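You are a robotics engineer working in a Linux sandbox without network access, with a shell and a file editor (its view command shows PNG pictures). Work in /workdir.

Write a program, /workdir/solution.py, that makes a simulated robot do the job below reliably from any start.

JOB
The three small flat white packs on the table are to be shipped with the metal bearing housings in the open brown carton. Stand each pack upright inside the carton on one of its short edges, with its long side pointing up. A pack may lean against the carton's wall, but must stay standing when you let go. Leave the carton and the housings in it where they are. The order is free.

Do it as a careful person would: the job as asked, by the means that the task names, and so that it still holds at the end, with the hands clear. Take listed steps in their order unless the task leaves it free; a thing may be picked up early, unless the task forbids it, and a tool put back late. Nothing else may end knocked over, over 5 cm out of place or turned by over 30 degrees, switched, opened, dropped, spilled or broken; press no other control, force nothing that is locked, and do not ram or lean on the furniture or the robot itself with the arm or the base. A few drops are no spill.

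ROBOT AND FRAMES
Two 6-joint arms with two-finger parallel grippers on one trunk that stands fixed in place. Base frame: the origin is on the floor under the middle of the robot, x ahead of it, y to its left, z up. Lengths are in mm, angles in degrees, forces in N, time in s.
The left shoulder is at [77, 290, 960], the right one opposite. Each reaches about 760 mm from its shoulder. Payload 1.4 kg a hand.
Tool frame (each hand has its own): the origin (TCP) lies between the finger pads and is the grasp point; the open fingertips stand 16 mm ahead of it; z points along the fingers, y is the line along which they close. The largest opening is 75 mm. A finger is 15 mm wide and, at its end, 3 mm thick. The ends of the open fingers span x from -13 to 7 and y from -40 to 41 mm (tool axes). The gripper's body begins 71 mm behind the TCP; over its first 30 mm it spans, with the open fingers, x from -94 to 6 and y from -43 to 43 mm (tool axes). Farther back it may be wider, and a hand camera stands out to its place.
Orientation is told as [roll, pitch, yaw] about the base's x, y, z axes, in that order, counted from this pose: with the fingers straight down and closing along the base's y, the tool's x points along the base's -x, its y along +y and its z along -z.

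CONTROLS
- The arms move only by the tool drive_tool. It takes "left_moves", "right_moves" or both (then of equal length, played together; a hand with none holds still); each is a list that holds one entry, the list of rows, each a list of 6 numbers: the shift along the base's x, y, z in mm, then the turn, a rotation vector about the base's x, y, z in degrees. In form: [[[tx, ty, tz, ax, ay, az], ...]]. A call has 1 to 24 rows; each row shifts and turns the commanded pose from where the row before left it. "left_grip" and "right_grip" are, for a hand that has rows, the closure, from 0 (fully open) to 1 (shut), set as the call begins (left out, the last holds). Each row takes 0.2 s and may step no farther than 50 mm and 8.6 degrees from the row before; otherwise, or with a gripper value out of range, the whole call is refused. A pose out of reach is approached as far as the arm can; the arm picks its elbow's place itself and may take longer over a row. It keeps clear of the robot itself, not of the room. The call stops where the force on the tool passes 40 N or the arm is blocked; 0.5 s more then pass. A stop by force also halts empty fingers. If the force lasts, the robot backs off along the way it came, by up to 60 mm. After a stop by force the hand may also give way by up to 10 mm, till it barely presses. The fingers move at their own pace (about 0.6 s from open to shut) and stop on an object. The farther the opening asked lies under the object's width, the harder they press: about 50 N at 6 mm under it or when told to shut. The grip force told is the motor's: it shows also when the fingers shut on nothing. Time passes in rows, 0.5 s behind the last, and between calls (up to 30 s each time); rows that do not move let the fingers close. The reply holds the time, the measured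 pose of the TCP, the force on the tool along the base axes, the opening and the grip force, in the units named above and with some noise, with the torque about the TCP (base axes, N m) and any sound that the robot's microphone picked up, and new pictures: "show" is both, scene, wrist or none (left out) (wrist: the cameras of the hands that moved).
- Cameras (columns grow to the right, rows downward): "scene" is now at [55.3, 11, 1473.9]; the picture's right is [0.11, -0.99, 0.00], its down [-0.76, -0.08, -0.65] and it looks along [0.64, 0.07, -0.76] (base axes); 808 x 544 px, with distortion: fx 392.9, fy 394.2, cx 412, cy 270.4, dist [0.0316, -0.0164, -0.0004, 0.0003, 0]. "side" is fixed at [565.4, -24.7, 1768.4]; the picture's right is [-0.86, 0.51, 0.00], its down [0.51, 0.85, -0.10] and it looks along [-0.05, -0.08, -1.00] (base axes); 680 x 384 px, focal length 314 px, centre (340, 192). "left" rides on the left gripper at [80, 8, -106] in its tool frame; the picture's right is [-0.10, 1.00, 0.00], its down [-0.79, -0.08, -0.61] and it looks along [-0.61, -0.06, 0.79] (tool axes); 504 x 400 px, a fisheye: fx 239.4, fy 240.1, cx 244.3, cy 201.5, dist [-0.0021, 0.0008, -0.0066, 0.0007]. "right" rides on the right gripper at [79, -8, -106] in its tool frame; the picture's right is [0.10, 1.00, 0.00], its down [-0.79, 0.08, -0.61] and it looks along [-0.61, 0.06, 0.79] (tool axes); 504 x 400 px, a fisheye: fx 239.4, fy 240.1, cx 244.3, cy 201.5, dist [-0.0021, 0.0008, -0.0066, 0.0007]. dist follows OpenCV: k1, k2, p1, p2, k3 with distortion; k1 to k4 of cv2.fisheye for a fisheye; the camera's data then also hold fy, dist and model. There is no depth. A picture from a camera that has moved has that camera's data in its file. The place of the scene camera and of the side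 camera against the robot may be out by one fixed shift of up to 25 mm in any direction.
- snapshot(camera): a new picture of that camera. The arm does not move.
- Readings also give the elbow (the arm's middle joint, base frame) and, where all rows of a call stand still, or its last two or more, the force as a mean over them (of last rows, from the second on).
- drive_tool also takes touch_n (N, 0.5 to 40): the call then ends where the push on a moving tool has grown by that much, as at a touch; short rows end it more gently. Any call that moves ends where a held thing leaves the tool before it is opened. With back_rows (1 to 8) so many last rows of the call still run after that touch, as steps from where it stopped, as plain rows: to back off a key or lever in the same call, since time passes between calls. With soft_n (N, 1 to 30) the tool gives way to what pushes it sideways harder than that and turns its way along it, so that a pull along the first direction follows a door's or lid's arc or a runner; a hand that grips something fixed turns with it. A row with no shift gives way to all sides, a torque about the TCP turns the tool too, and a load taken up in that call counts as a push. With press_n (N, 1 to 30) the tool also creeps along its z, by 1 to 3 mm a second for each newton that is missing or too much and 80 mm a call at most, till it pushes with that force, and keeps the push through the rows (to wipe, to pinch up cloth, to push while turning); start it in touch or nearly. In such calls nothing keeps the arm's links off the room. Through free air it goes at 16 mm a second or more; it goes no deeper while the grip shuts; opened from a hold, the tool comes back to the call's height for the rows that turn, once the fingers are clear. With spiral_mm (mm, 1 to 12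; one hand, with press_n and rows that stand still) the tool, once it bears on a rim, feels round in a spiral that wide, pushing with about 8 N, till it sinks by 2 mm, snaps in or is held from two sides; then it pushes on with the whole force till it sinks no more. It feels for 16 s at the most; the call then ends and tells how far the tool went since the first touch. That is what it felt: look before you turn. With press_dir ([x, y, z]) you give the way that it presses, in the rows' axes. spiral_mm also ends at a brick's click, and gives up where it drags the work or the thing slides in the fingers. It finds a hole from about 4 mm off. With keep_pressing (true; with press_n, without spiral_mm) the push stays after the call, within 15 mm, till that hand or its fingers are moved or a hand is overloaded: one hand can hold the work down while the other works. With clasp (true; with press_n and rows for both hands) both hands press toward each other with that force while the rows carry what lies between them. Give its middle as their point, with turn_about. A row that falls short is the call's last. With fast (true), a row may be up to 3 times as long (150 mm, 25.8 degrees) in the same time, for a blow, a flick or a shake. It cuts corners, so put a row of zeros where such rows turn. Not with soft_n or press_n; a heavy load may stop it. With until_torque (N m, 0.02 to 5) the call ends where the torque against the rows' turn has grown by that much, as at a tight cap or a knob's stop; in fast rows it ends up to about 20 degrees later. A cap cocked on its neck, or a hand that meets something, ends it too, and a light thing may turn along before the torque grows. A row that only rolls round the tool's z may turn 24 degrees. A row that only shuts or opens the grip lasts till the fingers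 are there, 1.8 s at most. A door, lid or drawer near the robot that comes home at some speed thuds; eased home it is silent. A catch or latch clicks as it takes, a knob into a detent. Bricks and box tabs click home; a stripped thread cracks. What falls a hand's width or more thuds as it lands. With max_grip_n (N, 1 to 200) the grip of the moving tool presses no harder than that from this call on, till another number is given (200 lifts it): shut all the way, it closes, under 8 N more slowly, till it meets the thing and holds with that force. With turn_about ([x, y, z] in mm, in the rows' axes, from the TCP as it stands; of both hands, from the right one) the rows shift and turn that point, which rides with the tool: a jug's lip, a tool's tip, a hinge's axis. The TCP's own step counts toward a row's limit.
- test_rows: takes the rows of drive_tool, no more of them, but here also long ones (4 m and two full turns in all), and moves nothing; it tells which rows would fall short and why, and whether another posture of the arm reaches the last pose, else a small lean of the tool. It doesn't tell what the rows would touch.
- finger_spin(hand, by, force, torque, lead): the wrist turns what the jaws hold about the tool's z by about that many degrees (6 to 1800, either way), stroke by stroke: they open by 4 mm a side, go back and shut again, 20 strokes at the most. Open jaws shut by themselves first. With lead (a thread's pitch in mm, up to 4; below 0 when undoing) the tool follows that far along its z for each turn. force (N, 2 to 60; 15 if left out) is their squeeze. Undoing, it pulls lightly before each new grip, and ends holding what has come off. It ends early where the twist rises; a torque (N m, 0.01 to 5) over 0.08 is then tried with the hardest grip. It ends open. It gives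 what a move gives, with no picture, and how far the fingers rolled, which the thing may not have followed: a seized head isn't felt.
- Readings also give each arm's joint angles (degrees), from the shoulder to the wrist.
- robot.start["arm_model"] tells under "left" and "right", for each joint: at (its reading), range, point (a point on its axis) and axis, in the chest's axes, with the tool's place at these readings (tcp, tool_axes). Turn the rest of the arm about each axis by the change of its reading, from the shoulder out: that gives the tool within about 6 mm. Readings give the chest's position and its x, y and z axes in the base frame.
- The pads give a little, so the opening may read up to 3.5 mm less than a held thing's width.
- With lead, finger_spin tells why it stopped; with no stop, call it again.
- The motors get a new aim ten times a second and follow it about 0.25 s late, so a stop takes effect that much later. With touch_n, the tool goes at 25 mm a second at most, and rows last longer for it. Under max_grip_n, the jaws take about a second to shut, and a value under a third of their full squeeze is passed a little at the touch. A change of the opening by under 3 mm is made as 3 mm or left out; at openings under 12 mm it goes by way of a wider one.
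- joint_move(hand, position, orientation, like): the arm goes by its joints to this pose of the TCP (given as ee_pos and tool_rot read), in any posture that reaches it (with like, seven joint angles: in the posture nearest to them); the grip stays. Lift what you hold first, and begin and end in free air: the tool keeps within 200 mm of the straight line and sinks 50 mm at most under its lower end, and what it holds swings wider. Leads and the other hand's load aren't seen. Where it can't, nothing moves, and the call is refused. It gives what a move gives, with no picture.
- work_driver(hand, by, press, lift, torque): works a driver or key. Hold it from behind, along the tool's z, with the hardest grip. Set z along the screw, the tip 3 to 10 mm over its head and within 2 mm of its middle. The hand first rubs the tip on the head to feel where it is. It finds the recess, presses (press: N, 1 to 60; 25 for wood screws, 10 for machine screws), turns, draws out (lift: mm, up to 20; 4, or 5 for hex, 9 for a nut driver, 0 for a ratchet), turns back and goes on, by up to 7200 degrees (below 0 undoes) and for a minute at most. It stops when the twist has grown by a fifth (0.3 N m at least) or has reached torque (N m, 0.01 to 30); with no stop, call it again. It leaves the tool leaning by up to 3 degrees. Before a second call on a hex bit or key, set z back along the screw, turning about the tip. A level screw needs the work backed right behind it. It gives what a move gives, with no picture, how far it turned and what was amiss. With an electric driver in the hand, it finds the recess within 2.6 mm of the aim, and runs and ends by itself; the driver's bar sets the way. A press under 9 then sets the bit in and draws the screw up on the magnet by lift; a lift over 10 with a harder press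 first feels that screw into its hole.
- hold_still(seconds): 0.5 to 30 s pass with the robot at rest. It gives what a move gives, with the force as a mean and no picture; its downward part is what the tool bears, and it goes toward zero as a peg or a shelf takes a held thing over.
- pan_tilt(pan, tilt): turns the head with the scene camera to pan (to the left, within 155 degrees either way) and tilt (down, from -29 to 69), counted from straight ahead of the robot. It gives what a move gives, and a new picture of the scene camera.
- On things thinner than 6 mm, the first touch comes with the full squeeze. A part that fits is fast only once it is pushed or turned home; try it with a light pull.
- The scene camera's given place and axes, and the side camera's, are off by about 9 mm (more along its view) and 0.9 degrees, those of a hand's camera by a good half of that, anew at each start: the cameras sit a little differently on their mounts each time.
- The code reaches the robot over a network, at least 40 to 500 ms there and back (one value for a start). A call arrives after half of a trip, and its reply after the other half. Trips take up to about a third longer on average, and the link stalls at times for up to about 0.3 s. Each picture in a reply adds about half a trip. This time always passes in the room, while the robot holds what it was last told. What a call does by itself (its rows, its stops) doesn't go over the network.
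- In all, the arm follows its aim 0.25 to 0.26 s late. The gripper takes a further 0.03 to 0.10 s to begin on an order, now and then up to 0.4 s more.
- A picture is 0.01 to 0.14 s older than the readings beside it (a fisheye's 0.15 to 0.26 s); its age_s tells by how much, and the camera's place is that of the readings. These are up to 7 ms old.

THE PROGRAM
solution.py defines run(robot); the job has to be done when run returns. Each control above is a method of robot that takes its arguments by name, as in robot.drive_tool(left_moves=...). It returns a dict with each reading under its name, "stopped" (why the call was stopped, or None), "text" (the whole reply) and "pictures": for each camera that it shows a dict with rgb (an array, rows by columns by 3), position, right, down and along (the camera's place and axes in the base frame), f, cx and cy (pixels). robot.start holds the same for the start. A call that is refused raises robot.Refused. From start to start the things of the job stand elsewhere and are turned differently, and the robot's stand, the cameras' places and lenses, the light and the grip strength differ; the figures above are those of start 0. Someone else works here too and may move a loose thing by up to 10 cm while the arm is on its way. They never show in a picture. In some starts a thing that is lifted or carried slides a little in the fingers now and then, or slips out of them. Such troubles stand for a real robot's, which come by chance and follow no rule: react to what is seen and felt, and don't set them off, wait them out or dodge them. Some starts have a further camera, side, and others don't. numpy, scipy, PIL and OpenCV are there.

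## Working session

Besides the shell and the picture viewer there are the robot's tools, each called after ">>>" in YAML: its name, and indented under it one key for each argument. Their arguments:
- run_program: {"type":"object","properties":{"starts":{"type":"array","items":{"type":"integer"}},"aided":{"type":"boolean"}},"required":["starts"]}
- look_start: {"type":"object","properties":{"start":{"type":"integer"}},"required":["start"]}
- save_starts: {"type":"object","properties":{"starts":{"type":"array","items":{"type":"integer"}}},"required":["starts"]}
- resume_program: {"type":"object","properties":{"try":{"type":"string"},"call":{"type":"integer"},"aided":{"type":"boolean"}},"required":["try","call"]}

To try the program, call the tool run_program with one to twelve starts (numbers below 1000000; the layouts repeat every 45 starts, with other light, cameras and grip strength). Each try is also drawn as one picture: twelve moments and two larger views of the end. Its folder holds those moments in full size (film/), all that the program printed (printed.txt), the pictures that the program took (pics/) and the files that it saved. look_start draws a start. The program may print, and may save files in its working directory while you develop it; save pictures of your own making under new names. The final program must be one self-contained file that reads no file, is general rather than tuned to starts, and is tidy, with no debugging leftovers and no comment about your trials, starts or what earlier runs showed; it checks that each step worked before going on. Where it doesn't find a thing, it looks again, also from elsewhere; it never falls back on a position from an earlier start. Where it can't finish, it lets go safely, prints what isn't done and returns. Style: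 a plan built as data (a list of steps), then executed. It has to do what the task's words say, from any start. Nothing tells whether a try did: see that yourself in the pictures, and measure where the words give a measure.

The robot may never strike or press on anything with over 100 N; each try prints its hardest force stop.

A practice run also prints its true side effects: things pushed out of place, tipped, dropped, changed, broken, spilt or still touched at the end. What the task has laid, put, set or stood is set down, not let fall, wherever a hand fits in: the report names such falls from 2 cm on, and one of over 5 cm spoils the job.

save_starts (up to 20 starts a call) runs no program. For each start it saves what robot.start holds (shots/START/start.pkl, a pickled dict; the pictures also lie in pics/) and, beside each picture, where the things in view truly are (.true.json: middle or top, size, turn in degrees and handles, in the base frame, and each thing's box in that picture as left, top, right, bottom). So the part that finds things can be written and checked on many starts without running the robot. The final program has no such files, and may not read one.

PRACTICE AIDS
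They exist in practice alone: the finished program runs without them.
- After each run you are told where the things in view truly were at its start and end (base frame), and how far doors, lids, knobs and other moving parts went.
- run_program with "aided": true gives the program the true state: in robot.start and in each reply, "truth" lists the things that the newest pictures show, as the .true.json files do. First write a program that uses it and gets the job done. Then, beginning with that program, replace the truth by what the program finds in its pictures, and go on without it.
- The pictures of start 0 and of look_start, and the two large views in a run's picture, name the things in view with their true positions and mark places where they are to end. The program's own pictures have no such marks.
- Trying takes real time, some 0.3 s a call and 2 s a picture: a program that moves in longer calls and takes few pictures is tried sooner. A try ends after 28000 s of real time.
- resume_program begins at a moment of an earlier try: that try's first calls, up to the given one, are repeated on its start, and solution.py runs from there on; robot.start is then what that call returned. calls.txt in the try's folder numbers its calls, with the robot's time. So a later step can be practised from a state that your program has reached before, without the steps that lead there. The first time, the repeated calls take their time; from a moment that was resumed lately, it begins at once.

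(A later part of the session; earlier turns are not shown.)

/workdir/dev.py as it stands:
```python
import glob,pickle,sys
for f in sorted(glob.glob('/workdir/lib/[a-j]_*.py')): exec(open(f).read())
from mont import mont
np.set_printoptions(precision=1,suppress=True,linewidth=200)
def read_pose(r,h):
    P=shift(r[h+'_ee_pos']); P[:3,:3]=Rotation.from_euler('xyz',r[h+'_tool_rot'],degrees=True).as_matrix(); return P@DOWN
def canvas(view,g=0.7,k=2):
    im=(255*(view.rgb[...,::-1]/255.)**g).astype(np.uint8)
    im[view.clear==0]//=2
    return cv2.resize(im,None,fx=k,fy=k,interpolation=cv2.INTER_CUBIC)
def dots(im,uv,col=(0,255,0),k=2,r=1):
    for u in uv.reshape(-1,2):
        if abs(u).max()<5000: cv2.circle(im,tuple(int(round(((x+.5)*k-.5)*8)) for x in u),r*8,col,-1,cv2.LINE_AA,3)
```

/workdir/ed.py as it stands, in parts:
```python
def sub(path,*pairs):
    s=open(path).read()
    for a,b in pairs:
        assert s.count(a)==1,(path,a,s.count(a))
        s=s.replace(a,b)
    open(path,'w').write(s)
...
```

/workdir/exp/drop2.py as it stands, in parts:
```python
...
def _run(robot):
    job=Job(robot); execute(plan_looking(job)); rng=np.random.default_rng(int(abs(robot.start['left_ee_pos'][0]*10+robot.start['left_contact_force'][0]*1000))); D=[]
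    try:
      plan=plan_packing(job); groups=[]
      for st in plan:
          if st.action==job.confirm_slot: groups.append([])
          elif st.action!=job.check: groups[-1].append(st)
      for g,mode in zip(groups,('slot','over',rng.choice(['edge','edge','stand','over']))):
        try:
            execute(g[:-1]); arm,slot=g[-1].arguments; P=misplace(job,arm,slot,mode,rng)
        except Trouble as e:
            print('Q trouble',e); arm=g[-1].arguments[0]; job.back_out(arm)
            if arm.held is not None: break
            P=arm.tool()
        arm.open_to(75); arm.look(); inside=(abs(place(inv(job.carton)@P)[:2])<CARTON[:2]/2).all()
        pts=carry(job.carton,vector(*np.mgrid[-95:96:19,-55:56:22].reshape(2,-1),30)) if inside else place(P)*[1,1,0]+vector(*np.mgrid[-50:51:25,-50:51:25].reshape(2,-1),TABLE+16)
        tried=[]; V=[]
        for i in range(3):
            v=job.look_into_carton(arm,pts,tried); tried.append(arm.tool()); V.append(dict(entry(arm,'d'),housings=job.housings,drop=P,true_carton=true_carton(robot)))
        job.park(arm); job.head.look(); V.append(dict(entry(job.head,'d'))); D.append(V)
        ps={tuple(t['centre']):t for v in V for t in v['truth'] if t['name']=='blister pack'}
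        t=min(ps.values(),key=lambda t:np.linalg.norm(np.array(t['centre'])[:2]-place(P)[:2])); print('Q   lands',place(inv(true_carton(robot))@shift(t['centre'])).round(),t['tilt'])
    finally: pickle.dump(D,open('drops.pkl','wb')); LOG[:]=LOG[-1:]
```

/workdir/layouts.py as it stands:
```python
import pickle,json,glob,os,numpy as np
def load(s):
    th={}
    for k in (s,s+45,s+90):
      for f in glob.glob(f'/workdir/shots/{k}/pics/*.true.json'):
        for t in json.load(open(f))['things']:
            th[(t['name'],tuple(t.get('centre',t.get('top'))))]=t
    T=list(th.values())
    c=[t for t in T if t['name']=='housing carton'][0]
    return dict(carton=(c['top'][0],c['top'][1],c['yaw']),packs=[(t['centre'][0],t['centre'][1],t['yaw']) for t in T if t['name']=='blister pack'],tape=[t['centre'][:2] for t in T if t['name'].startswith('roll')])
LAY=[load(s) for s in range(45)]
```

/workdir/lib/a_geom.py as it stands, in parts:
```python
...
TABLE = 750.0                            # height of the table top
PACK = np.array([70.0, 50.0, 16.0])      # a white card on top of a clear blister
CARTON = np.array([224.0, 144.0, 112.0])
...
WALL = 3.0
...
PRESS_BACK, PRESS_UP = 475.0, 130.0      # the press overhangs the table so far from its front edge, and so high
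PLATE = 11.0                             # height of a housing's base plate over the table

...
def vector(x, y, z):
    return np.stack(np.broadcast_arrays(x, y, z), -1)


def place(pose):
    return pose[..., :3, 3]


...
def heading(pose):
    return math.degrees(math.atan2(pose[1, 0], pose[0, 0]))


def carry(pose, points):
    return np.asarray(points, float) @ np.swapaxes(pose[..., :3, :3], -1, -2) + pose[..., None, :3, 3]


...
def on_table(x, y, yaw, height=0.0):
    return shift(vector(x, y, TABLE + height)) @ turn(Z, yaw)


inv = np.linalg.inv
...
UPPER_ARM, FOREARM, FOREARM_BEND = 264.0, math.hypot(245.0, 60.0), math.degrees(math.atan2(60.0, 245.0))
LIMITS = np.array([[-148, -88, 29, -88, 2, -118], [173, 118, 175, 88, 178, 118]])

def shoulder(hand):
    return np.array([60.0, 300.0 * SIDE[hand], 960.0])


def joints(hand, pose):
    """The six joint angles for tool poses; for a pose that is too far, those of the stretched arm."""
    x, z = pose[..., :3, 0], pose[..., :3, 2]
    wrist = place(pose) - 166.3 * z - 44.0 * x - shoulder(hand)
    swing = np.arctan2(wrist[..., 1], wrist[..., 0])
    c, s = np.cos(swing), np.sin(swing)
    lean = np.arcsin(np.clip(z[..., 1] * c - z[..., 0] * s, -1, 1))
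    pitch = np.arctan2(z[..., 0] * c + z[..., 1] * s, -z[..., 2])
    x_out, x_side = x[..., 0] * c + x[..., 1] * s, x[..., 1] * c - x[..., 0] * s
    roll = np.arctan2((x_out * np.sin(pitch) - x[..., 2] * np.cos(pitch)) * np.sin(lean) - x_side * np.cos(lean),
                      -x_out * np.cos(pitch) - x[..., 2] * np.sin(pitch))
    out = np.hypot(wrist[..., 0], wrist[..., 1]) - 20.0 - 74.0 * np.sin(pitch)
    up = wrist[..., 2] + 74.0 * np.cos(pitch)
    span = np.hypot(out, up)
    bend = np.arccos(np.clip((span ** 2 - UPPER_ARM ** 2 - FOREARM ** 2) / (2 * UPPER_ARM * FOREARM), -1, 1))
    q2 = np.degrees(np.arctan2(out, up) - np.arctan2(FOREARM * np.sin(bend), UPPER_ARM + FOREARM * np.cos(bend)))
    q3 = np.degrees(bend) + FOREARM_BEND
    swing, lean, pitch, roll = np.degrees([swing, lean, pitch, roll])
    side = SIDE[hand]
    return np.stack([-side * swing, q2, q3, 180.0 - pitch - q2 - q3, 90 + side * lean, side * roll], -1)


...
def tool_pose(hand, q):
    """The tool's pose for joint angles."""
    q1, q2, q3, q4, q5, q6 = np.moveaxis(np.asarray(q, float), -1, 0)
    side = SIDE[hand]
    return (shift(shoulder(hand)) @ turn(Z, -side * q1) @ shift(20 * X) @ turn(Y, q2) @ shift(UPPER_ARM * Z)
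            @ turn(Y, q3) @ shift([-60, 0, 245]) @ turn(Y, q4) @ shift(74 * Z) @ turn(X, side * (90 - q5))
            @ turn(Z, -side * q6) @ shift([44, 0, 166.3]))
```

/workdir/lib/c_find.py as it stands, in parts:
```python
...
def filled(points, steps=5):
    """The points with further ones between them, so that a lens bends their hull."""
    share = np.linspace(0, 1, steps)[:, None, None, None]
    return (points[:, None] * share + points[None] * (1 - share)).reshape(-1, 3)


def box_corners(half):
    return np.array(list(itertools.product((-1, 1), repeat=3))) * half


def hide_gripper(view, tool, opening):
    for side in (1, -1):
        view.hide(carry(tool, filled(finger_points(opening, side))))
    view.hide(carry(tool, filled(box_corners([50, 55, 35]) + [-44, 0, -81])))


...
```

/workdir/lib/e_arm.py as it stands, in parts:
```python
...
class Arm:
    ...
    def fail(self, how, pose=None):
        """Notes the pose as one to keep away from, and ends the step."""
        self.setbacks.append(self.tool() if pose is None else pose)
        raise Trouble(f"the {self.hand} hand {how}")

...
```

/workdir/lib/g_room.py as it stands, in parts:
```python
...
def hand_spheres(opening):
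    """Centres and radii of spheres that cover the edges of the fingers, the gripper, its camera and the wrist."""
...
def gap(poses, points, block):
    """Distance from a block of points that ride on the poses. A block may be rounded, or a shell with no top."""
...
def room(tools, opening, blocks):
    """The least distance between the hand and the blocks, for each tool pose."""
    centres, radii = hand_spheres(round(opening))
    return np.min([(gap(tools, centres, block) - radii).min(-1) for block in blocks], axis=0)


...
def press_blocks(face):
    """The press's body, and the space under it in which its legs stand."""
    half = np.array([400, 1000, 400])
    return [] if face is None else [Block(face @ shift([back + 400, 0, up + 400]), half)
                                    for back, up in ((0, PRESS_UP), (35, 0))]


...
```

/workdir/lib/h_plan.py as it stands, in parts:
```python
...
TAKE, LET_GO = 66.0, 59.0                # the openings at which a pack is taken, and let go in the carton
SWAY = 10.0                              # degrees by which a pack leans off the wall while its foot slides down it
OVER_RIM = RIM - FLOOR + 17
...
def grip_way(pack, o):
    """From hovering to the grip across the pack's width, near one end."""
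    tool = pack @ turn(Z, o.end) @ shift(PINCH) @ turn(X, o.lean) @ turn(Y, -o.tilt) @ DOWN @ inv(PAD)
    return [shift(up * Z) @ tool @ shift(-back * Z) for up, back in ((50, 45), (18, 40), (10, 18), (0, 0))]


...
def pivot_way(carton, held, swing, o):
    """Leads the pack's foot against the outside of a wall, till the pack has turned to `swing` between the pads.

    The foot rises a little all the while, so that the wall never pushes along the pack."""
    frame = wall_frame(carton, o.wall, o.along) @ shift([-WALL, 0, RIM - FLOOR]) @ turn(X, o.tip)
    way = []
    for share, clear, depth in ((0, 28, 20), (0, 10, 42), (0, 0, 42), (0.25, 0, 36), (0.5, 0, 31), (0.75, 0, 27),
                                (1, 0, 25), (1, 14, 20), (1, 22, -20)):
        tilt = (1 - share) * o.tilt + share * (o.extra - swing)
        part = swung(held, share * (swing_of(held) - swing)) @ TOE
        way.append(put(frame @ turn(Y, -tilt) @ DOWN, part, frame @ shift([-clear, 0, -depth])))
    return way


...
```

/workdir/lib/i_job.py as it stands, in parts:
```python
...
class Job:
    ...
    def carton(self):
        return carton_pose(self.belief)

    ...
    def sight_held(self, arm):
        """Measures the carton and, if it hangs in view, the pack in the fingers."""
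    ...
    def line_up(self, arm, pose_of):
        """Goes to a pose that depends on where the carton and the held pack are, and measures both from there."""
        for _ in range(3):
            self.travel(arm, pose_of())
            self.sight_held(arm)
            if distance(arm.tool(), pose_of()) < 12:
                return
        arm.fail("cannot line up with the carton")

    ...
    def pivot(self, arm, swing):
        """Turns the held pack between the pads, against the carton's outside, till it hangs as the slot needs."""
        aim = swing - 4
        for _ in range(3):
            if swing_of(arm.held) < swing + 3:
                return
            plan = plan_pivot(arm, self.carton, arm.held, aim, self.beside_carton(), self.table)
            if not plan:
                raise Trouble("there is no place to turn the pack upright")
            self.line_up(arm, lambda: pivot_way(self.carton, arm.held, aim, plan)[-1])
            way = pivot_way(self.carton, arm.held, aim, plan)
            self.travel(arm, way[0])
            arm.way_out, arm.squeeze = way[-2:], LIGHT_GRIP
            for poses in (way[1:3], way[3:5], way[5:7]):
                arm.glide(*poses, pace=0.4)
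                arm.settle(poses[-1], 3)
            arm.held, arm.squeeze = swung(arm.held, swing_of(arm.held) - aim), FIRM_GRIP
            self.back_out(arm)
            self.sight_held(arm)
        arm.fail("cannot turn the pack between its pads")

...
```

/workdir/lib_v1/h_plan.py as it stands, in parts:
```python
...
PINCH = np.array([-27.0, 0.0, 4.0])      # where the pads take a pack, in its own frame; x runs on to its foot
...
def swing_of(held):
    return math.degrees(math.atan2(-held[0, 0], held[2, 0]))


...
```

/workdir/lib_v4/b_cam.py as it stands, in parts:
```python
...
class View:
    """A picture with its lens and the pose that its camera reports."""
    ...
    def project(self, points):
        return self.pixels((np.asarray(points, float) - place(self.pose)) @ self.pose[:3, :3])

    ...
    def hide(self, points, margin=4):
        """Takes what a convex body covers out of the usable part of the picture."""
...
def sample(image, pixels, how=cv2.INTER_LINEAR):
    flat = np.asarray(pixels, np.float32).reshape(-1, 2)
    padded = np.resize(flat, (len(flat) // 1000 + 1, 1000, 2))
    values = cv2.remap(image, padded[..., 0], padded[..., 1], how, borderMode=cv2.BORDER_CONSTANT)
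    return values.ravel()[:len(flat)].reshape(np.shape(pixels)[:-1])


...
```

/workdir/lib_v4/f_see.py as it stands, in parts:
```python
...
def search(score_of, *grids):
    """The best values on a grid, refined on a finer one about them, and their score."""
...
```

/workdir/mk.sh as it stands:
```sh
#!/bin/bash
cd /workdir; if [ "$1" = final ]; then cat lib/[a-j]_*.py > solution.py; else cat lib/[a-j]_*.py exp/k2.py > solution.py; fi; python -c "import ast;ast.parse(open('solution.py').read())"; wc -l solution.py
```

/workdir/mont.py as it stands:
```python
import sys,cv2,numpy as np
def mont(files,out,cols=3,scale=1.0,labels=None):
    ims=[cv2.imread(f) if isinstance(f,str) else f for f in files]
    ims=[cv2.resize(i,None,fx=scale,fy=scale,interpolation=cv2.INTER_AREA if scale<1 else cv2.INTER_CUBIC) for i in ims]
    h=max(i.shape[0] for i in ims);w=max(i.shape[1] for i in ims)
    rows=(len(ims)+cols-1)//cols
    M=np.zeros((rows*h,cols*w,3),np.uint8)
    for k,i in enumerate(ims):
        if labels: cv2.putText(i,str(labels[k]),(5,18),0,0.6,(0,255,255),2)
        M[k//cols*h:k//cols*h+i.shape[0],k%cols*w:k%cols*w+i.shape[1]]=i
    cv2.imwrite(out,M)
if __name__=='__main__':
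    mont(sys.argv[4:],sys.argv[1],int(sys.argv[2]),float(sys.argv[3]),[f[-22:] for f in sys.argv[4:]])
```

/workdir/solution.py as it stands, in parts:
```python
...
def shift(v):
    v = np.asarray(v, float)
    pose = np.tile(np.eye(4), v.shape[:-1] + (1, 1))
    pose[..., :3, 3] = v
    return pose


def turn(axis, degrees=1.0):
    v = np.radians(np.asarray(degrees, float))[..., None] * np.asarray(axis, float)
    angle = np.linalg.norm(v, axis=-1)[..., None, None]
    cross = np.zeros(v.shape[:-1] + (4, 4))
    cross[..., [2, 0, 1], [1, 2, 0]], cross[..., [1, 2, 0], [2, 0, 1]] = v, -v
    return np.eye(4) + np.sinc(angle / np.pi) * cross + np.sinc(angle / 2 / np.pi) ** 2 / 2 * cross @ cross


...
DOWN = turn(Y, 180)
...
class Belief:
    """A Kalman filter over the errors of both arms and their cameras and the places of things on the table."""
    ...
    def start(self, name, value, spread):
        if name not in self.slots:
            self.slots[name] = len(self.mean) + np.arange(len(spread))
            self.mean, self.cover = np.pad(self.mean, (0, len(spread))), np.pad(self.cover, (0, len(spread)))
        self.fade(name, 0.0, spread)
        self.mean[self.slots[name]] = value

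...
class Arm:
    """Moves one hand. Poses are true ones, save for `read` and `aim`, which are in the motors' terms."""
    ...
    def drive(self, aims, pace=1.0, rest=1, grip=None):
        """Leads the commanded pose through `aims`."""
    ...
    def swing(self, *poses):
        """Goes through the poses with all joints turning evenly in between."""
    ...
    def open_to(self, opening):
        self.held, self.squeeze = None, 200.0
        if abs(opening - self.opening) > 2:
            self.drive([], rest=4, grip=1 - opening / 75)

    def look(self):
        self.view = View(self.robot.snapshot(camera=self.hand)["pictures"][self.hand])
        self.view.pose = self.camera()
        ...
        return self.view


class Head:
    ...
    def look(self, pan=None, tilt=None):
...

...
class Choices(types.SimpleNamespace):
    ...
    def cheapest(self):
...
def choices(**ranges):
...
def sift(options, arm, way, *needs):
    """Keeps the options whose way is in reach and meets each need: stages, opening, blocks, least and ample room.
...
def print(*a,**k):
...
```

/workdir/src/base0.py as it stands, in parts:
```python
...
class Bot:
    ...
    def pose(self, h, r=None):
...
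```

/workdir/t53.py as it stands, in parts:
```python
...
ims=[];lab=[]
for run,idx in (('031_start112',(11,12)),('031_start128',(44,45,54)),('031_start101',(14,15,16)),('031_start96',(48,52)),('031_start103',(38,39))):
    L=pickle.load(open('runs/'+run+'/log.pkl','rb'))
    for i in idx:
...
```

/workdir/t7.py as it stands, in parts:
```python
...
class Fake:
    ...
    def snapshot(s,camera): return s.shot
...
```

```bash
cd /workdir && grep -h -A0 "forearm leant" runs/022_start68/log.txt | sed -E 's/.*(\[[-0-9., ]+\] \[[-0-9., ]+\] \[[-0-9., ]+\])$/\1/' | cut -c1-200; grep -n -B3 "TEXT 186" runs/022_start68/log.txt | cut -c1-250; sed -n 1,30p t15.py | cut -c1-220
```

```text
    TEXT 186 the right forearm leant on something, up to 41 N | hardest press of base, trunk or arm so far: 37 N | stops so far: 9, the hardest at 75 N | stopped in row 13 (right hand): the arm was bl
    TEXT 187 the right forearm leant on something, up to 10 N | hardest press of base, trunk or arm so far: 37 N | stops so far: 9, the hardest at 75 N
--
    TEXT 205 the right forearm leant on something, up to 46 N | hardest press of base, trunk or arm so far: 46 N | stops so far: 10, the hardest at 75 N | stopped in row 9 (right hand): the arm was bl
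    TEXT 206 the right forearm leant on something, up to 6 N | hardest press of base, trunk or arm so far: 46 N | stops so far: 10, the hardest at 75 N
--
    TEXT 225 the right forearm leant on something, up to 41 N | hardest press of base, trunk or arm so far: 46 N | stops so far: 11, the hardest at 75 N | stopped in row 10 (right hand): the arm was b
    TEXT 226 the right forearm leant on something, up to 5 N | hardest press of base, trunk or arm so far: 46 N | stops so far: 11, the hardest at 75 N
140-    TEXT 184 stops so far: 8, the hardest at 75 N
141-#185 t430.8 draw the pack nearer right 1
142-   plan_drag cost=15.7 move=[-130.   225.2    0. ] grip=namespace(cost=np.float64(15.666666666666666), length=np.int64(260), toward=np.int64(120), end=np.int64(0), tilt=np.int64(44), lean=np.int64(0)) arm=right press=namespace(cost=np.float64(4.6
143:    TEXT 186 the right forearm leant on something, up to 41 N | hardest press of base, trunk or arm so far: 37 N | stops so far: 9, the hardest at 75 N | stopped in row 13 (right hand): the arm was blocked (forear
from dev import *
from layouts import LAY
import time
def job(k):
    l=LAY[k]; st=pickle.load(open(f'shots/{k}/start.pkl','rb')); j=Job(types.SimpleNamespace(start=st))
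    j.belief.start('carton',l['carton'],[1,1,1]); j.lying={i:on_table(*p,8) for i,p in enumerate(l['packs'])}; j.rolls=[(t_,50) for t_ in l['tape']]
    v=View(st['pictures']['scene']); j.hide_carton(v)
    j.table=Table(v,j.footprints())
    if k==23: j.table=Table(View(pickle.load(open('runs/025_start113/park.pkl','rb'))[0][0]),j.footprints())
    j.press=press_blocks(j.table.press_face(j.footprints())); return j
def go(j,arm,a,b,held):
    arm.held=held; arm.opening=75 if held is None else 50; arm.read=a
    try: w=plan_travel(arm,b,j.blocks()+[TABLE_BLOCK],j.table); return '.'*(len(w)-1)
    except Trouble: return '!!!'
    finally: arm.held=None
if __name__=='__main__':
  for k in map(int,sys.argv[1:]):
    j=job(k); t=time.time()
    try: P=plan_packing(j)
    except Trouble as e: print(k,e); continue
    s=f'{k} {time.time()-t:.0f}s '; t=time.time()
    for st in P:
      try:
        n=st.action.__name__; a=st.arguments
        if n=='drag':
            d=plan_drag(a[0],j.pressers(a[0]),j.lying[a[1]],j.blocks(a[1]),j.table); s+=f' D{d.arm.hand[0]}{np.linalg.norm(d.move):.0f}'+'s'*int(d.press.spot>0); j.lying[a[1]]=shift(d.move)@j.lying[a[1]]
        if n=='grip':
            g=plan_grip(a[0],j.lying[a[1]],j.blocks(a[1])); w=grip_way(j.lying[a[1]],g); s+=' '+go(j,a[0],HOME[a[0].hand],w[0],None)+f'G{a[0].hand[0]}{g.tilt}'; b=90-g.tilt; del j.lying[a[1]]; at=shift(30*Z)@w[-1]
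        if n=='lay_down':
            h=plan_handover(a[0],min(90-b,48),a[1],j.blocks(),j.table); s+=f' H{place(h.pack)[:2]}'; j.lying[a[2]]=h.pack
```

```bash
cd /workdir && cat > exp/press2.py <<'E'

def _run(robot):
    builtins.print(robot.start['text'][:900]); B=Belief(); D=[]
    robot.start['pictures']={h:robot.snapshot(camera=h)['pictures'][h] for h in ('left','right','scene')}
    arm=Arm(robot,'right',B); arm.open_to(75)
    for x,y,z,p,w in ((470,-120,1120,-75,75),(520,-100,1130,-75,90)):
        o=choices(dp=range(0,41,10),dw=range(-40,41,10),roll=range(-60,61,20)); o.cost=o.dp/10+abs(o.dw)/10+abs(o.roll)/40
        T=lambda o:shift([x,y,z])@turn(Z,w+o.dw)@turn(Y,p+25+o.dp)@turn(Z,o.roll)@DOWN
        o=sift(o,arm,[T(o)]).cheapest()
        if o: arm.swing(T(o)); arm.drive([],rest=3); v=arm.look(); cv2.imwrite(f'side{x}.png',canv(v))
    robot.start.pop('truth',None)
def canv(v): return (255*(v.rgb[::-1,::-1,::-1]/255.)**0.6).astype(np.uint8)
E
./mk.sh && cat exp/press2.py >> solution.py
```

```text
1897 solution.py
```

>>> resume_program:
  try: "032_start136"
  call: 35
  aided: true

```text
start 136: the program ran to its end; ended at 74 s after 9 calls; force stops 0; side effects: none; picture: runs/034_start136/film.png
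truly, at the start (base frame, mm): blister pack middle [596.0, -176.0, 758.0], turned -68.0 degrees; housing carton top [520.0, -7.0, 753.0], turned 22.0 degrees; blister pack middle [643.0, 200.0, 758.0], turned -90.0 degrees; blister pack middle [549.0, 280.0, 758.0], turned 169.0 degrees; bearing in the bearing housing middle [451.0, -5.0, 776.0], slid to 0.0 (shut 0.0, open 7.0); bearing housing middle [451.0, -5.0, 763.0], turned 22.0 degrees; bearing in the bearing housing middle [506.0, 17.0, 776.0], slid to 0.0 (shut 0.0, open 7.0); open carton middle [520.0, -7.0, 806.0], turned 22.0 degrees; bearing housing middle [506.0, 17.0, 763.0], turned 22.0 degrees; bearing in the bearing housing middle [466.0, -56.0, 776.0], slid to 0.0 (shut 0.0, open 7.0); roll of hazard tape middle [448.0, 375.0, 774.0], turned -90.0 degrees; bearing housing middle [466.0, -56.0, 763.0], turned 20.0 degrees; bearing in the bearing housing middle [568.0, 45.0, 776.0], slid to 0.0 (shut 0.0, open 7.0); bearing in the bearing housing middle [533.0, -31.0, 776.0], slid to 0.0 (shut 0.0, open 7.0); bearing housing middle [568.0, 45.0, 763.0], turned 21.0 degrees; bearing housing middle [533.0, -31.0, 763.0], turned 22.0 degrees
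truly, at the end (base frame, mm): blister pack middle [596.0, -176.0, 758.0], turned -68.0 degrees; housing carton top [520.0, -7.0, 753.0], turned 22.0 degrees; blister pack middle [643.0, 200.0, 758.0], turned -90.0 degrees; blister pack middle [549.0, 280.0, 758.0], turned 169.0 degrees; roll of hazard tape middle [448.0, 375.0, 774.0], turned -90.0 degrees; bearing in the bearing housing middle [568.0, 45.0, 776.0], slid to 0.0 (shut 0.0, open 7.0); bearing housing middle [568.0, 45.0, 763.0], turned 21.0 degrees; bearing in the bearing housing middle [506.0, 17.0, 776.0], slid to 0.0 (shut 0.0, open 7.0); bearing housing middle [506.0, 17.0, 763.0], turned 22.0 degrees; bearing in the bearing housing middle [589.0, -10.0, 776.0], slid to 0.0 (shut 0.0, open 7.0); bearing housing middle [589.0, -10.0, 763.0], turned 23.0 degrees; open carton middle [520.0, -7.0, 806.0], turned 22.0 degrees; servo press left start button middle [765.0, -162.0, 960.0], slid to -0.0 (shut 0.0, open 5.0); bearing in the bearing housing middle [533.0, -31.0, 776.0], slid to 0.0 (shut 0.0, open 7.0); bearing housing middle [533.0, -31.0, 763.0], turned 22.0 degrees; bearing in the bearing housing middle [451.0, -5.0, 776.0], slid to 0.0 (shut 0.0, open 7.0)
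truly, parts that move: bearing in the bearing housing slides from 0 (shut) to 7 (open) mm: 0 at the start, 0 to 0 on the way, 0 at the end; servo press left start button slides from 0 (shut) to 5 (open) mm: -0 at the start, -0 to -0 on the way, -0 at the end
time_s: 65.7
left_ee_pos: [620.0, 276.1, 885.0]
left_tool_rot: [2.1, -29.1, 3.7]
left_contact_force: [9.7, 0.6, 3.8]
left_moment: [0.04, 0.33, 0.07]
left_gripper_width: 75.2
left_finger_force: 0.0
left_joint angles: [3.6, 53.2, 0.0, 50.9, 47.3, 95.6, 6.4]
left_elbow: [290.8, 285.1, 1118.0]
right_ee_pos: [241.1, -450.8, 999.0]
right_tool_rot: [2.0, 3.3, -2.2]
right_contact_force: [-1.2, 0.0, 0.6]
right_moment: [0.0, 0.02, 0.01]
right_gripper_width: 74.8
right_finger_force: 0.0
right_joint angles: [-34.1, 3.5, 0.0, 97.4, 83.0, 90.0, -31.9]
right_elbow: [90.1, -319.9, 1223.8]
left joints allow a turn about the tool's z of: [120.0, -110.0]
the left forearm leant on something, up to 45 N
chest position: [-0.2, -0.0, 960.1]
chest axes: [[1.0, -0.0001, 0.0003], [0.0001, 1.0, 0.0], [-0.0003, 0.0, 1.0]]
head pan, tilt: [-4.9, 51.9]
hardest press of base, trunk or arm so far: 31 N
stops so far: 1
```

```bash
cd /workdir && python - <<'E'
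from dev import *
ims=[cv2.imread(f) for f in sorted(glob.glob('runs/034_start136/side*.png'))]
s=sorted(glob.glob('runs/034_start136/pics/*left.png'))[-1]; ims.append((255*(cv2.imread(s)[::-1,::-1]/255.)**0.6).astype(np.uint8))
mont(ims,'v/a.png',3,0.95,['']*3)
E
```

```text
(no output)
```

View /workdir/v/a.png

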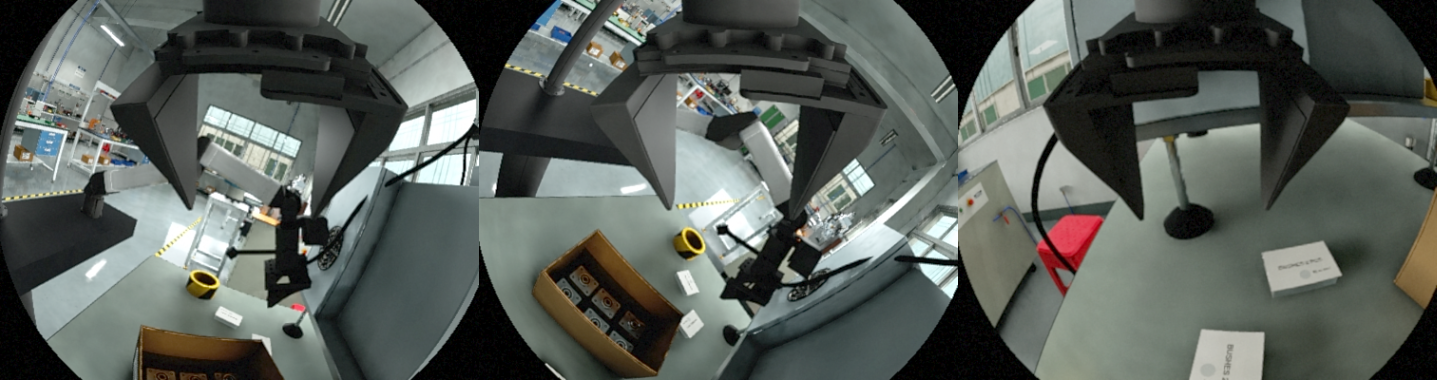

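```bash
cd /workdir && cat > t56.py <<'E'
import re,glob,sys,numpy as np
rows=[]
num=r'(-?[\d.]+)'
def vec(s): return np.array([float(x) for x in s.split()])
for f in sorted(sum([glob.glob(f'runs/{r}_*/log.txt') for r in sys.argv[1:]],[])):
    L=open(f).read().split('\n')
    for i,l in enumerate(L):
        if 'plan_pivot cost' in l:
            p={k:float(v) for k,v in re.findall(r'(\w+)=(-?[\d.]+)',l)}; S=[]; lag=0
            for m in L[i+1:i+9]:
                if m.startswith(('#','trouble','Q')) or 'plan_pivot' in m: break
                if 'pivot #' in m: lag=max(lag,np.linalg.norm(vec(re.search(r'off \[(.*?)\]',m)[1])))
                g=re.search(r'carton [\d.]+ .*?\[(.*?)\] swing (\S+) pinch \[(.*?)\].*?tilt (\d+) \(was (\S+);',m)
                if g: S.append((vec(g[1]),float(g[2]),vec(g[3]),int(g[4]),float(g[5])))
            if len(S)>=2:
                a,b=S[-2],S[-1]; rows.append((a[1],a[1]+p['tilt'],p['extra'],p['tip'],b[4],b[1]-b[4],a[2][0],b[2][0]-a[2][0],np.linalg.norm((b[0]-a[0])[:2]),lag,b[3]))
R=np.array(rows); np.set_printoptions(precision=1,suppress=True,linewidth=200); print(len(R),'swing0 rise extra tip aim short pinch0 dpinch cartonmove lag tilt')
for lo,hi in ((-99,12),(12,35),(35,48),(48,58),(58,99)):
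    r=R[(R[:,1]>=lo)&(R[:,1]<hi)]
    if len(r): print('rise',lo,hi,len(r),'short',np.percentile(r[:,5],[5,25,50,75,95]),'dpinch',np.percentile(r[:,7],[5,25,50,75,95]),'move',np.percentile(r[:,8],[50,90,100]),'lag',(r[:,9]>0).sum())
print(R[(R[:,1]<12)][:14])
print(R[(R[:,1]>=58)][:20])
E
python t56.py 024 025 026 030 031 032
```

```text
101 swing0 rise extra tip aim short pinch0 dpinch cartonmove lag tilt
rise -99 12 24 short [-3.7  0.8  5.   7.2  9.8] dpinch [-3.7 -0.7  0.   0.   1.8] move [0.2 0.6 0.9] lag 2
rise 12 35 6 short [3.2 4.  4.5 5.8 7.5] dpinch [-1.   0.   0.3  0.7  1.2] move [0.1 0.5 0.6] lag 2
rise 35 48 37 short [-0.6  3.   5.   7.   9. ] dpinch [-13.5  -7.9  -4.2  -1.7  -0.3] move [0.1 0.4 1. ] lag 9
rise 48 58 27 short [0.3 2.  3.  5.5 8.7] dpinch [-12.   -6.8  -4.9  -2.8  -0.3] move [0.3 0.6 0.8] lag 6
rise 58 99 7 short [2.3 3.  5.  6.5 7.7] dpinch [-8.4 -6.  -5.3 -4.2 -3.9] move [0.3 0.5 0.6] lag 0
[[-15.    1.    0.    0.  -21.   -2.  -38.7   0.7   0.6   0.   88. ]
 [-16.    0.    0.   12.  -21.    3.  -30.7  -4.    0.2   0.   86. ]
 [ -8.    0.    0.    0.  -15.    5.  -38.7   0.    0.1   0.   85. ]
 [ -5.   11.    0.    0.  -13.    5.  -23.3  -0.7   0.1   6.3  82. ]
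 [ -6.    2.    0.    0.  -13.    7.  -30.7   0.    0.3   0.   82. ]
 [ -6.    2.    0.    0.  -13.    7.  -30.7   0.    0.1   0.   81. ]
 [-19.    5.    0.   12.  -27.    6.  -28.    0.    0.1   0.   83. ]
 [  1.    9.    0.   12.  -11.    7.  -26.   -0.7   0.2   0.   84. ]
 [-11.   -3.    0.    0.  -13.    8.  -24.7  -0.6   0.1   0.   88. ]
 [ -5.    3.    0.    0.  -13.    8.  -24.7  -0.6   0.1   0.   89. ]
 [-12.   -4.    0.    0.  -13.    0.  -25.3   0.    0.5   0.   89. ]
 [ -7.  -15.    0.    0.   -7.   -6.  -33.3   4.    0.3   0.   93. ]
 [  1.   -7.    0.    0.    1.   -4.  -26.7  -2.    0.3   0.  102. ]
 [-11.  -19.    0.    0.  -11.   -1.  -30.7   2.    0.9   0.  101. ]]
[[ 54.2  62.2   0.   12.  -33.    5.  -23.   -5.7   0.4   0.   84. ]
 [ 58.1  66.1   0.  -12.  -21.    3.  -23.4  -9.3   0.6   0.   87. ]
 [ 61.9  61.9   0.    0.  -13.    7.  -23.6  -6.4   0.5   0.   81. ]
 [ 62.3  62.3   0.    0.  -15.    3.  -24.7  -5.3   0.1   0.   88. ]
 [ 57.8  65.8   0.   12.  -11.    8.  -22.2  -3.8   0.3   0.   82. ]
 [ 46.   62.    0.  -12.  -50.    2.  -23.3  -4.    0.3   0.   88. ]
 [ 45.8  61.8   0.   12.  -47.    6.  -24.2  -4.5   0.1   0.   84. ]]
```

```bash
cd /workdir && cp -r lib lib_v5 && python - <<'E'
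from ed import *
sub('lib/a_geom.py',("PLATE = 11.0 ","CABLE_OUT, CABLE_UP = 90.0, 230.0        # a cable stands out so far from the press, from this height on\nPLATE = 11.0 "))
sub('lib/g_room.py',
('''    """The least distance between the hand and the blocks, for each tool pose."""
    centres, radii = hand_spheres(round(opening))
    return np.min([(gap(tools, centres, block) - radii).min(-1) for block in blocks], axis=0)
''','''    """The least distance to the blocks from the hand and from the motor ahead of the wrist, for each tool pose."""
    centres, radii = hand_spheres(round(opening))
    motors = shift(carry(tools, [WRIST])[..., 0, :] + 60 * np.cross(tools[..., :3, 2], Y))
    return np.min([np.minimum((gap(tools, centres, block) - radii).min(-1), gap(motors, [0 * X], block)[..., 0] - 40)
                   for block in blocks], axis=0)
'''),
('''    """The press's body, and the space under it in which its legs stand."""''','''    """The press's body, its cable, and the space under it in which its legs stand."""'''),
("((0, PRESS_UP), (35, 0))]","((0, PRESS_UP), (-CABLE_OUT, CABLE_UP), (35, 0))]"))
sub('lib/a_geom.py',("LIMITS = np","WRIST = np.array([-44.0, 0.0, -166.3])   # in the tool's frame\nLIMITS = np"),
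("    wrist = place(pose) - 166.3 * z - 44.0 * x - shoulder(hand)","    wrist = place(pose @ shift(WRIST)) - shoulder(hand)"),
("shift([44, 0, 166.3]))","shift(-WRIST))"))
sub('lib/h_plan.py',("shift(PINCH) @ turn(X, o.lean)","shift(PINCH + CREEP * X) @ turn(X, o.lean)"),
("SWAY = 10.0 ","CREEP = 4.0                              # how far a pack creeps out of the pads while it is turned between them\nSWAY = 10.0 "),
("(0.5, 0, 31), (0.75, 0, 27),\n                                (1, 0, 25)","(0.5, 0, 31), (0.75, -1, 27),\n                                (1, -4, 25)"))
sub('lib/i_job.py',("""        aim = swing - 4
        for _ in range(3):
            if swing_of(arm.held) < swing + 3:
                return
""","""        for aim in (swing - 4, swing - 10, swing - 14, None):
            if swing_of(arm.held) < swing + 3:
                return
            if aim is None:
                arm.fail("cannot turn the pack between its pads")
"""),("""            self.sight_held(arm)
        arm.fail("cannot turn the pack between its pads")
""","""            self.sight_held(arm)
"""))
E
cat > t57.py <<'E'
from dev import *
def dataset():
    S=[]
    for f in sorted(glob.glob('runs/03[0-9]_*/drops.pkl')+glob.glob('runs/04[0-9]_*/drops.pkl')):
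        for n,V in enumerate(pickle.load(open(f,'rb'))): S.append((f.split('/')[1][4:].replace('start','')+f'.{n}',V[:3]))
    for run,idx in (('031_start101',(14,15,16)),('031_start96',(50,51,52)),('031_start103',(38,39,40))):
        L=pickle.load(open('runs/'+run+'/log.pkl','rb')); S.append((run[9:],[L[i] for i in idx]))
    return S
def views_of(V):
    out=[]
    for l in V:
        v=View(l['pic']); v.pose=V[-1]['carton']@inv(l['carton'])@l['cam']; hide_gripper(v,v.pose@inv(l['mount']),l['opening']); out.append(v)
    return out
def truths(V):
    C=V[-1]['carton']; cs=[t for l in V for t in l['truth'] if t['name']=='open carton']
    T=V[-1].get('true_carton')
    if T is None and cs:
        T=on_table(*cs[0]['centre'][:2],cs[0]['yaw'])
        if abs((heading(C)-cs[0]['yaw']+180)%360-180)>90: T=T@turn(Z,180)
    if T is None: T=C
    ps={tuple(np.round(np.array(t['centre'])/4)):t for l in V for t in l['truth'] if t['name']=='blister pack'}
    return [(place(inv(T)@shift(t['centre'])),t['tilt']) for t in ps.values()]
if __name__=='__main__':
    for name,V in dataset(): print(name,[(p.round().tolist(),t) for p,t in truths(V) if p[2]>9 or t>5])
E
python t57.py
```

```text
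24.0 []
24.1 []
24.2 [([5.0, -8.0, 38.0], 180)]
34.0 [([11.0, -61.0, 28.0], 90)]
34.1 [([11.0, -61.0, 28.0], 90)]
37.0 [([-123.0, 137.0, 8.0], 180)]
37.1 [([-123.0, 137.0, 8.0], 180), ([-252.0, 66.0, -742.0], 180)]
37.2 [([-123.0, 137.0, 8.0], 180), ([36.0, -26.0, 38.0], 180), ([-252.0, 66.0, -742.0], 180)]
42.0 [([54.0, -59.0, 38.0], 90)]
42.1 [([54.0, -59.0, 38.0], 90)]
42.2 [([54.0, -59.0, 38.0], 90), ([230.0, -974.0, -742.0], 180)]
9.0 []
136.0 []
136.1 []
136.2 []
137.0 []
137.1 [([-60.0, -23.0, 55.0], 90)]
137.2 [([-193.0, 179.0, 35.0], 90), ([-60.0, -23.0, 55.0], 90)]
138.0 []
138.1 [([-17.0, 11.0, 37.0], 169)]
138.2 [([-14.0, 9.0, 37.0], 170), ([-83.0, 30.0, 35.0], 153)]
142.0 [([-95.0, 29.0, 47.0], 77)]
142.1 [([-95.0, 29.0, 47.0], 77)]
143.0 []
144.0 [([-14.0, -42.0, 54.0], 74)]
144.1 [([-11.0, -48.0, 52.0], 56), ([-45.0, -14.0, 47.0], 152)]
144.2 [([-11.0, -48.0, 52.0], 56), ([-239.0, 64.0, 25.0], 90), ([-47.0, -13.0, 47.0], 152)]
101 [([-33.0, -57.0, 28.0], 90)]
96 [([55.0, 43.0, 35.0], 158), ([-10.0, -61.0, 38.0], 90), ([-102.0, 11.0, 38.0], 90)]
103 [([101.0, 16.0, 38.0], 90), ([30.0, -58.0, 38.0], 90), ([-34.0, -57.0, 38.0], 90)]
```

```bash
cd /workdir && cat > t58.py <<'E'
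from t57 import *
import time
FACES=np.vstack([np.eye(3),-np.eye(3)])
PAIRS=np.array([(a,b) for a,b in itertools.combinations(range(6),2) if (a-b)%3])
MID=(FACES[PAIRS[:,0]]+FACES[PAIRS[:,1]])*PACK/2; ALONG=np.cross(FACES[PAIRS[:,0]],FACES[PAIRS[:,1]])*PACK/2
ENDS=np.concatenate([MID-ALONG,MID+ALONG]); LEN=np.linalg.norm(ALONG,axis=1)*2
EDGE=np.repeat(np.arange(12),np.round(LEN/9).astype(int)); SHARE=np.concatenate([(np.arange(n)+.5)/n for n in np.round(LEN/9).astype(int)]).astype(np.float32)
class Photo:
    def __init__(s,view,middle):
        s.eye=place(view.pose); s.corner=np.r_[middle[:2]-200,TABLE+40]
        px=view.project(s.corner+vector(*np.mgrid[:400,:400][::-1],0))
        s.light=sample(np.log(cv2.GaussianBlur(view.rgb[...,2],(0,0),0.7)+10),px); s.clear=sample(view.clear,px,cv2.INTER_NEAREST)
    def at(s,p): return ((s.eye+(p-s.eye)*(s.corner[2]-s.eye[2])/(p[...,2:]-s.eye[2])-s.corner)[...,:2]).astype(np.float32)
def evidence(ph,poses,width,dark):
    eye=np.einsum('nji,nj->ni',poses[:,:3,:3],ph.eye-place(poses))
    sees=eye@FACES.T-abs(FACES)@PACK/2
    front=np.clip(sees/np.linalg.norm(eye,axis=1,keepdims=True)*8,0,1)
    shade=front*((0.3+0.7*np.maximum(poses[:,2,:3]@FACES.T,0)) if dark else 1)
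    w=(shade[:,PAIRS[:,0]]-shade[:,PAIRS[:,1]]).astype(np.float32)
    e=ph.at(carry(poses,ENDS)); a,d=e[:,:12],e[:,12:]-e[:,:12]; L=np.linalg.norm(d,axis=-1)+1e-6
    n=d[...,::-1]*np.float32([1,-1])/L[...,None]*width
    at=a[:,EDGE]+d[:,EDGE]*SHARE[:,None]; n=n[:,EDGE]
    fall=sample(ph.light,at+n)-sample(ph.light,at-n); w=(w*np.minimum(L/LEN,1))[:,EDGE]*sample(ph.clear,at,cv2.INTER_NEAREST)
    got=np.tanh(K*fall)*np.sign(w)*SGN if dark else np.tanh(16*abs(fall))
    return (abs(w)*got).sum(1),abs(w).sum(1)
K=4;SGN=1;BIAS=0.4
def find(views,carton,middle,dark,rng):
    P=[Photo(v,middle) for v in views]
    def score(poses,width):
        got,w=np.sum([evidence(p,poses,width,dark) for p in P],0)
        pts=carry(inv(carton)@poses,box_corners(PACK/2)); low=pts[...,2].min(1)
        bad=np.maximum(2-low,0)+np.maximum(low-31,0)+np.maximum(27-pts[...,2].mean(1),0)+np.maximum(abs(pts[...,:2])-CARTON[:2]/2+WALL-1,0).max((1,2)) if dark else np.maximum(abs(low)-2,0)
        return (got-BIAS*w)/len(P)-0.5*bad,got/np.maximum(w,1)
    N=60000
    R=turn(Z,np.where(rng.random(N)<.5,rng.uniform(0,180,N),90*rng.integers(0,2,N)+rng.normal(0,5,N)))@turn(rng.normal(0,1,(N,3))*rng.choice([3,10,25],(N,1))*(1 if dark else .2))@np.array([np.eye(4),turn(X,90),turn(Y,90)])[rng.integers(0,3,N)]
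    half=abs(R[:,:3,:3])@PACK/2
    if dark: xy=np.clip(rng.uniform(-1.15,1.15,(N,2)),-1,1)*(CARTON[:2]/2-WALL-2-half[:,:2]); z=np.maximum(half[:,2]+rng.choice([3,3,11,20,30],N),rng.uniform(28,38,N))
    else: xy=place(inv(carton)@shift(middle))[:2]+rng.uniform(-110,110,(N,2)); z=half[:,2]
    poses=carton@shift(np.c_[xy,z])@R
    for keep,kids,spread,width in ((600,15,4,4.),(300,25,3,3.),(120,40,2,2.2),(40,80,1.2,1.6),(15,150,.7,1.5),(8,150,.4,1.5)):
        s=np.concatenate([score(poses[i:i+5000],width)[0] for i in range(0,len(poses),5000)])
        if len(poses)<N: s=s.reshape(-1,last); i=s.argmax(1)+last*np.arange(len(s)); poses=poses[i]; s=s.max(1)
        poses=np.repeat(poses[np.argsort(-s)[:keep]],kids,0); last=kids
        j=rng.normal(0,spread,(len(poses),6))*(rng.random((len(poses),6))<.6); j[::kids]=0
        poses=poses@shift(j[:,:3]*.8)@turn(j[:,3:]*1.8)
    s,q=score(poses,1.5); i=s.argmax(); return poses[i],s[i],q[i]
if __name__=='__main__':
  ims=[];lab=[]; rng=np.random.default_rng(0)
  for name,V in dataset():
    if sys.argv[1:] and name not in sys.argv[1:]: continue
    views=views_of(V); C=V[-1]['carton']; T=[(p,t) for p,t in truths(V) if abs(p[0])<112 and abs(p[1])<72]
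    if 'drop' in V[0] and (abs(place(inv(C)@V[0]['drop'])[:2])>CARTON[:2]/2).any(): continue
    if not sys.argv[1:] and not T: continue
    for v in views:
        b=v.clear.copy(); v.hide(carry(C,filled(box_corners(CARTON/2-WALL)[1::2]*[1,1,0]+CARTON[2]*Z)),0); v.clear=cv2.erode(b-v.clear,np.ones((5,5),np.uint8))
    cs=[canvas(v,.6) for v in views]; out=name; t=time.time()
    for k in range(len(T)+1):
        p,s,q=find(views,C,place(C),True,rng); e=place(inv(C)@p); tr=min(T,key=lambda t:np.linalg.norm(t[0]-e)) if T else (e,0)
        out+=f" | {s:.1f} {q:.2f} err {np.linalg.norm(tr[0]-e):.0f} tilt {np.degrees(np.arccos(abs(p[2,2]))):.0f}/{min(tr[1],180-tr[1])}"
        for v,c in zip(views,cs): dots(c,v.project(carry(p,(ENDS[:12][EDGE]+(ENDS[12:]-ENDS[:12])[EDGE]*SHARE[:,None]))),[(0,255,0),(0,0,255),(255,0,255),(255,255,0)][k]); v.hide(carry(p,box_corners(PACK/2)),3)
    print(out,f'{(time.time()-t)/(len(T)+1):.1f}s')
    for v,c in zip(views,cs): ims.append(cv2.getRectSubPix(c,(460,460),tuple(map(float,2*v.project(place(C)+40*Z))))); lab.append(name)
  if sys.argv[1:]: mont(ims,'v/a.png',3 if len(ims)<10 else 6,0.9 if len(ims)<10 else 0.5,lab)
E
OMP_NUM_THREADS=1 python t58.py 138.2 144.1 101
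```

```text
138.2 | 6.7 0.85 err 50 tilt 88/10 | 4.1 0.78 err 43 tilt 76/10 | 3.0 0.54 err 63 tilt 6/10 1.5s
144.1 | 2.3 0.52 err 88 tilt 48/56 | 2.7 0.57 err 52 tilt 72/56 | 1.7 0.91 err 65 tilt 63/56 1.5s
101 | 5.5 0.74 err 117 tilt 83/90 | 5.5 0.70 err 43 tilt 80/90 1.5s
```

View /workdir/v/a.png

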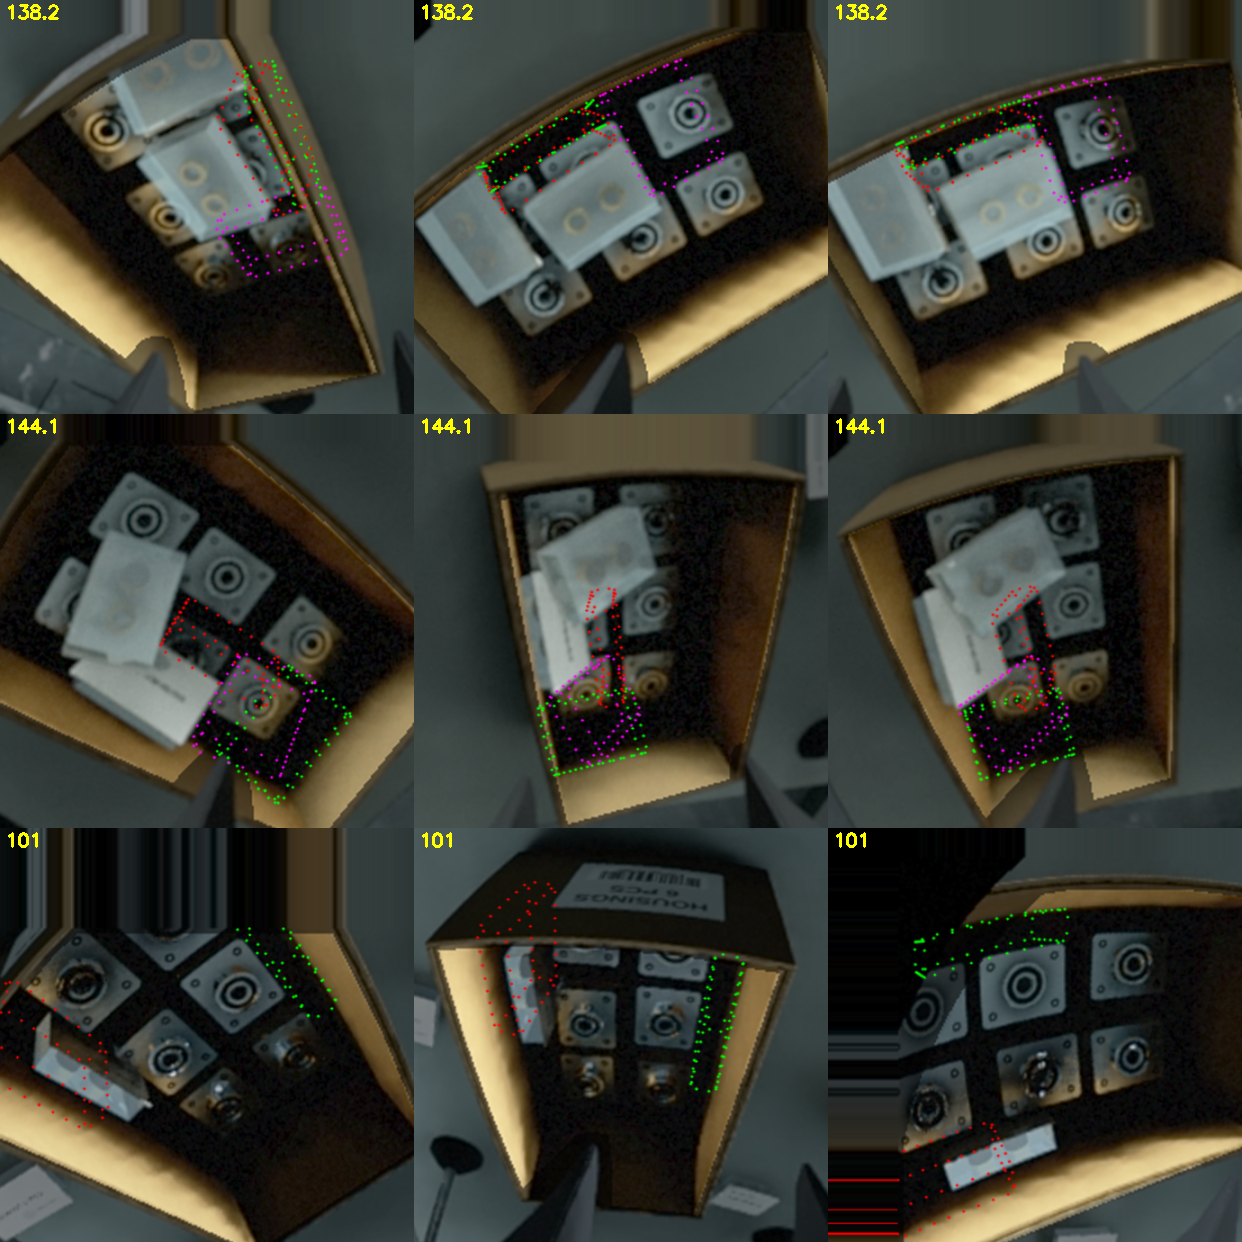

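```bash
cd /workdir && sed -i 's/SGN=1/SGN=-1/' t58.py && OMP_NUM_THREADS=1 python t58.py
```

```text
24.2 | 15.5 0.96 err 3 tilt 10/0 | 8.6 0.74 err 73 tilt 14/0 1.5s
34.0 | 9.2 0.83 err 4 tilt 87/90 | 6.5 0.70 err 94 tilt 4/90 1.5s
34.1 | 5.7 0.72 err 28 tilt 45/90 | 4.8 0.57 err 93 tilt 11/90 1.5s
37.2 | 16.0 0.96 err 1 tilt 3/0 | 7.7 0.85 err 107 tilt 14/0 1.6s
42.0 | 7.8 0.68 err 68 tilt 1/90 | 6.8 0.66 err 56 tilt 9/90 1.7s
42.1 | 9.2 0.77 err 125 tilt 14/90 | 6.3 0.81 err 50 tilt 34/90 1.6s
42.2 | 7.9 0.73 err 125 tilt 10/90 | 6.7 0.69 err 73 tilt 9/90 1.6s
137.1 | 10.5 0.90 err 1 tilt 90/90 | 6.9 0.74 err 29 tilt 12/90 1.6s
138.1 | 13.2 0.87 err 4 tilt 6/11 | 5.8 0.72 err 47 tilt 27/11 1.6s
138.2 | 14.5 0.91 err 2 tilt 3/10 | 11.2 0.93 err 7 tilt 2/27 | 5.8 0.97 err 25 tilt 13/10 1.7s
142.0 | 7.8 0.69 err 102 tilt 8/77 | 6.8 0.83 err 4 tilt 76/77 1.5s
144.0 | 8.5 0.78 err 6 tilt 75/74 | 8.6 0.75 err 91 tilt 3/74 1.5s
144.1 | 6.9 0.66 err 3 tilt 26/28 | 7.7 0.88 err 6 tilt 56/56 | 4.7 0.74 err 49 tilt 18/28 1.6s
101 | 9.4 0.85 err 1 tilt 90/90 | 5.3 0.67 err 90 tilt 66/90 1.5s
96 | 11.2 0.86 err 4 tilt 10/22 | 4.8 0.82 err 10 tilt 87/90 | 4.7 0.79 err 48 tilt 5/90 | 4.2 0.67 err 36 tilt 6/90 1.6s
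103 | 7.3 0.72 err 44 tilt 3/90 | 7.1 0.68 err 53 tilt 10/90 | 5.6 0.78 err 7 tilt 89/90 | 3.8 0.86 err 72 tilt 23/90 1.5s
```

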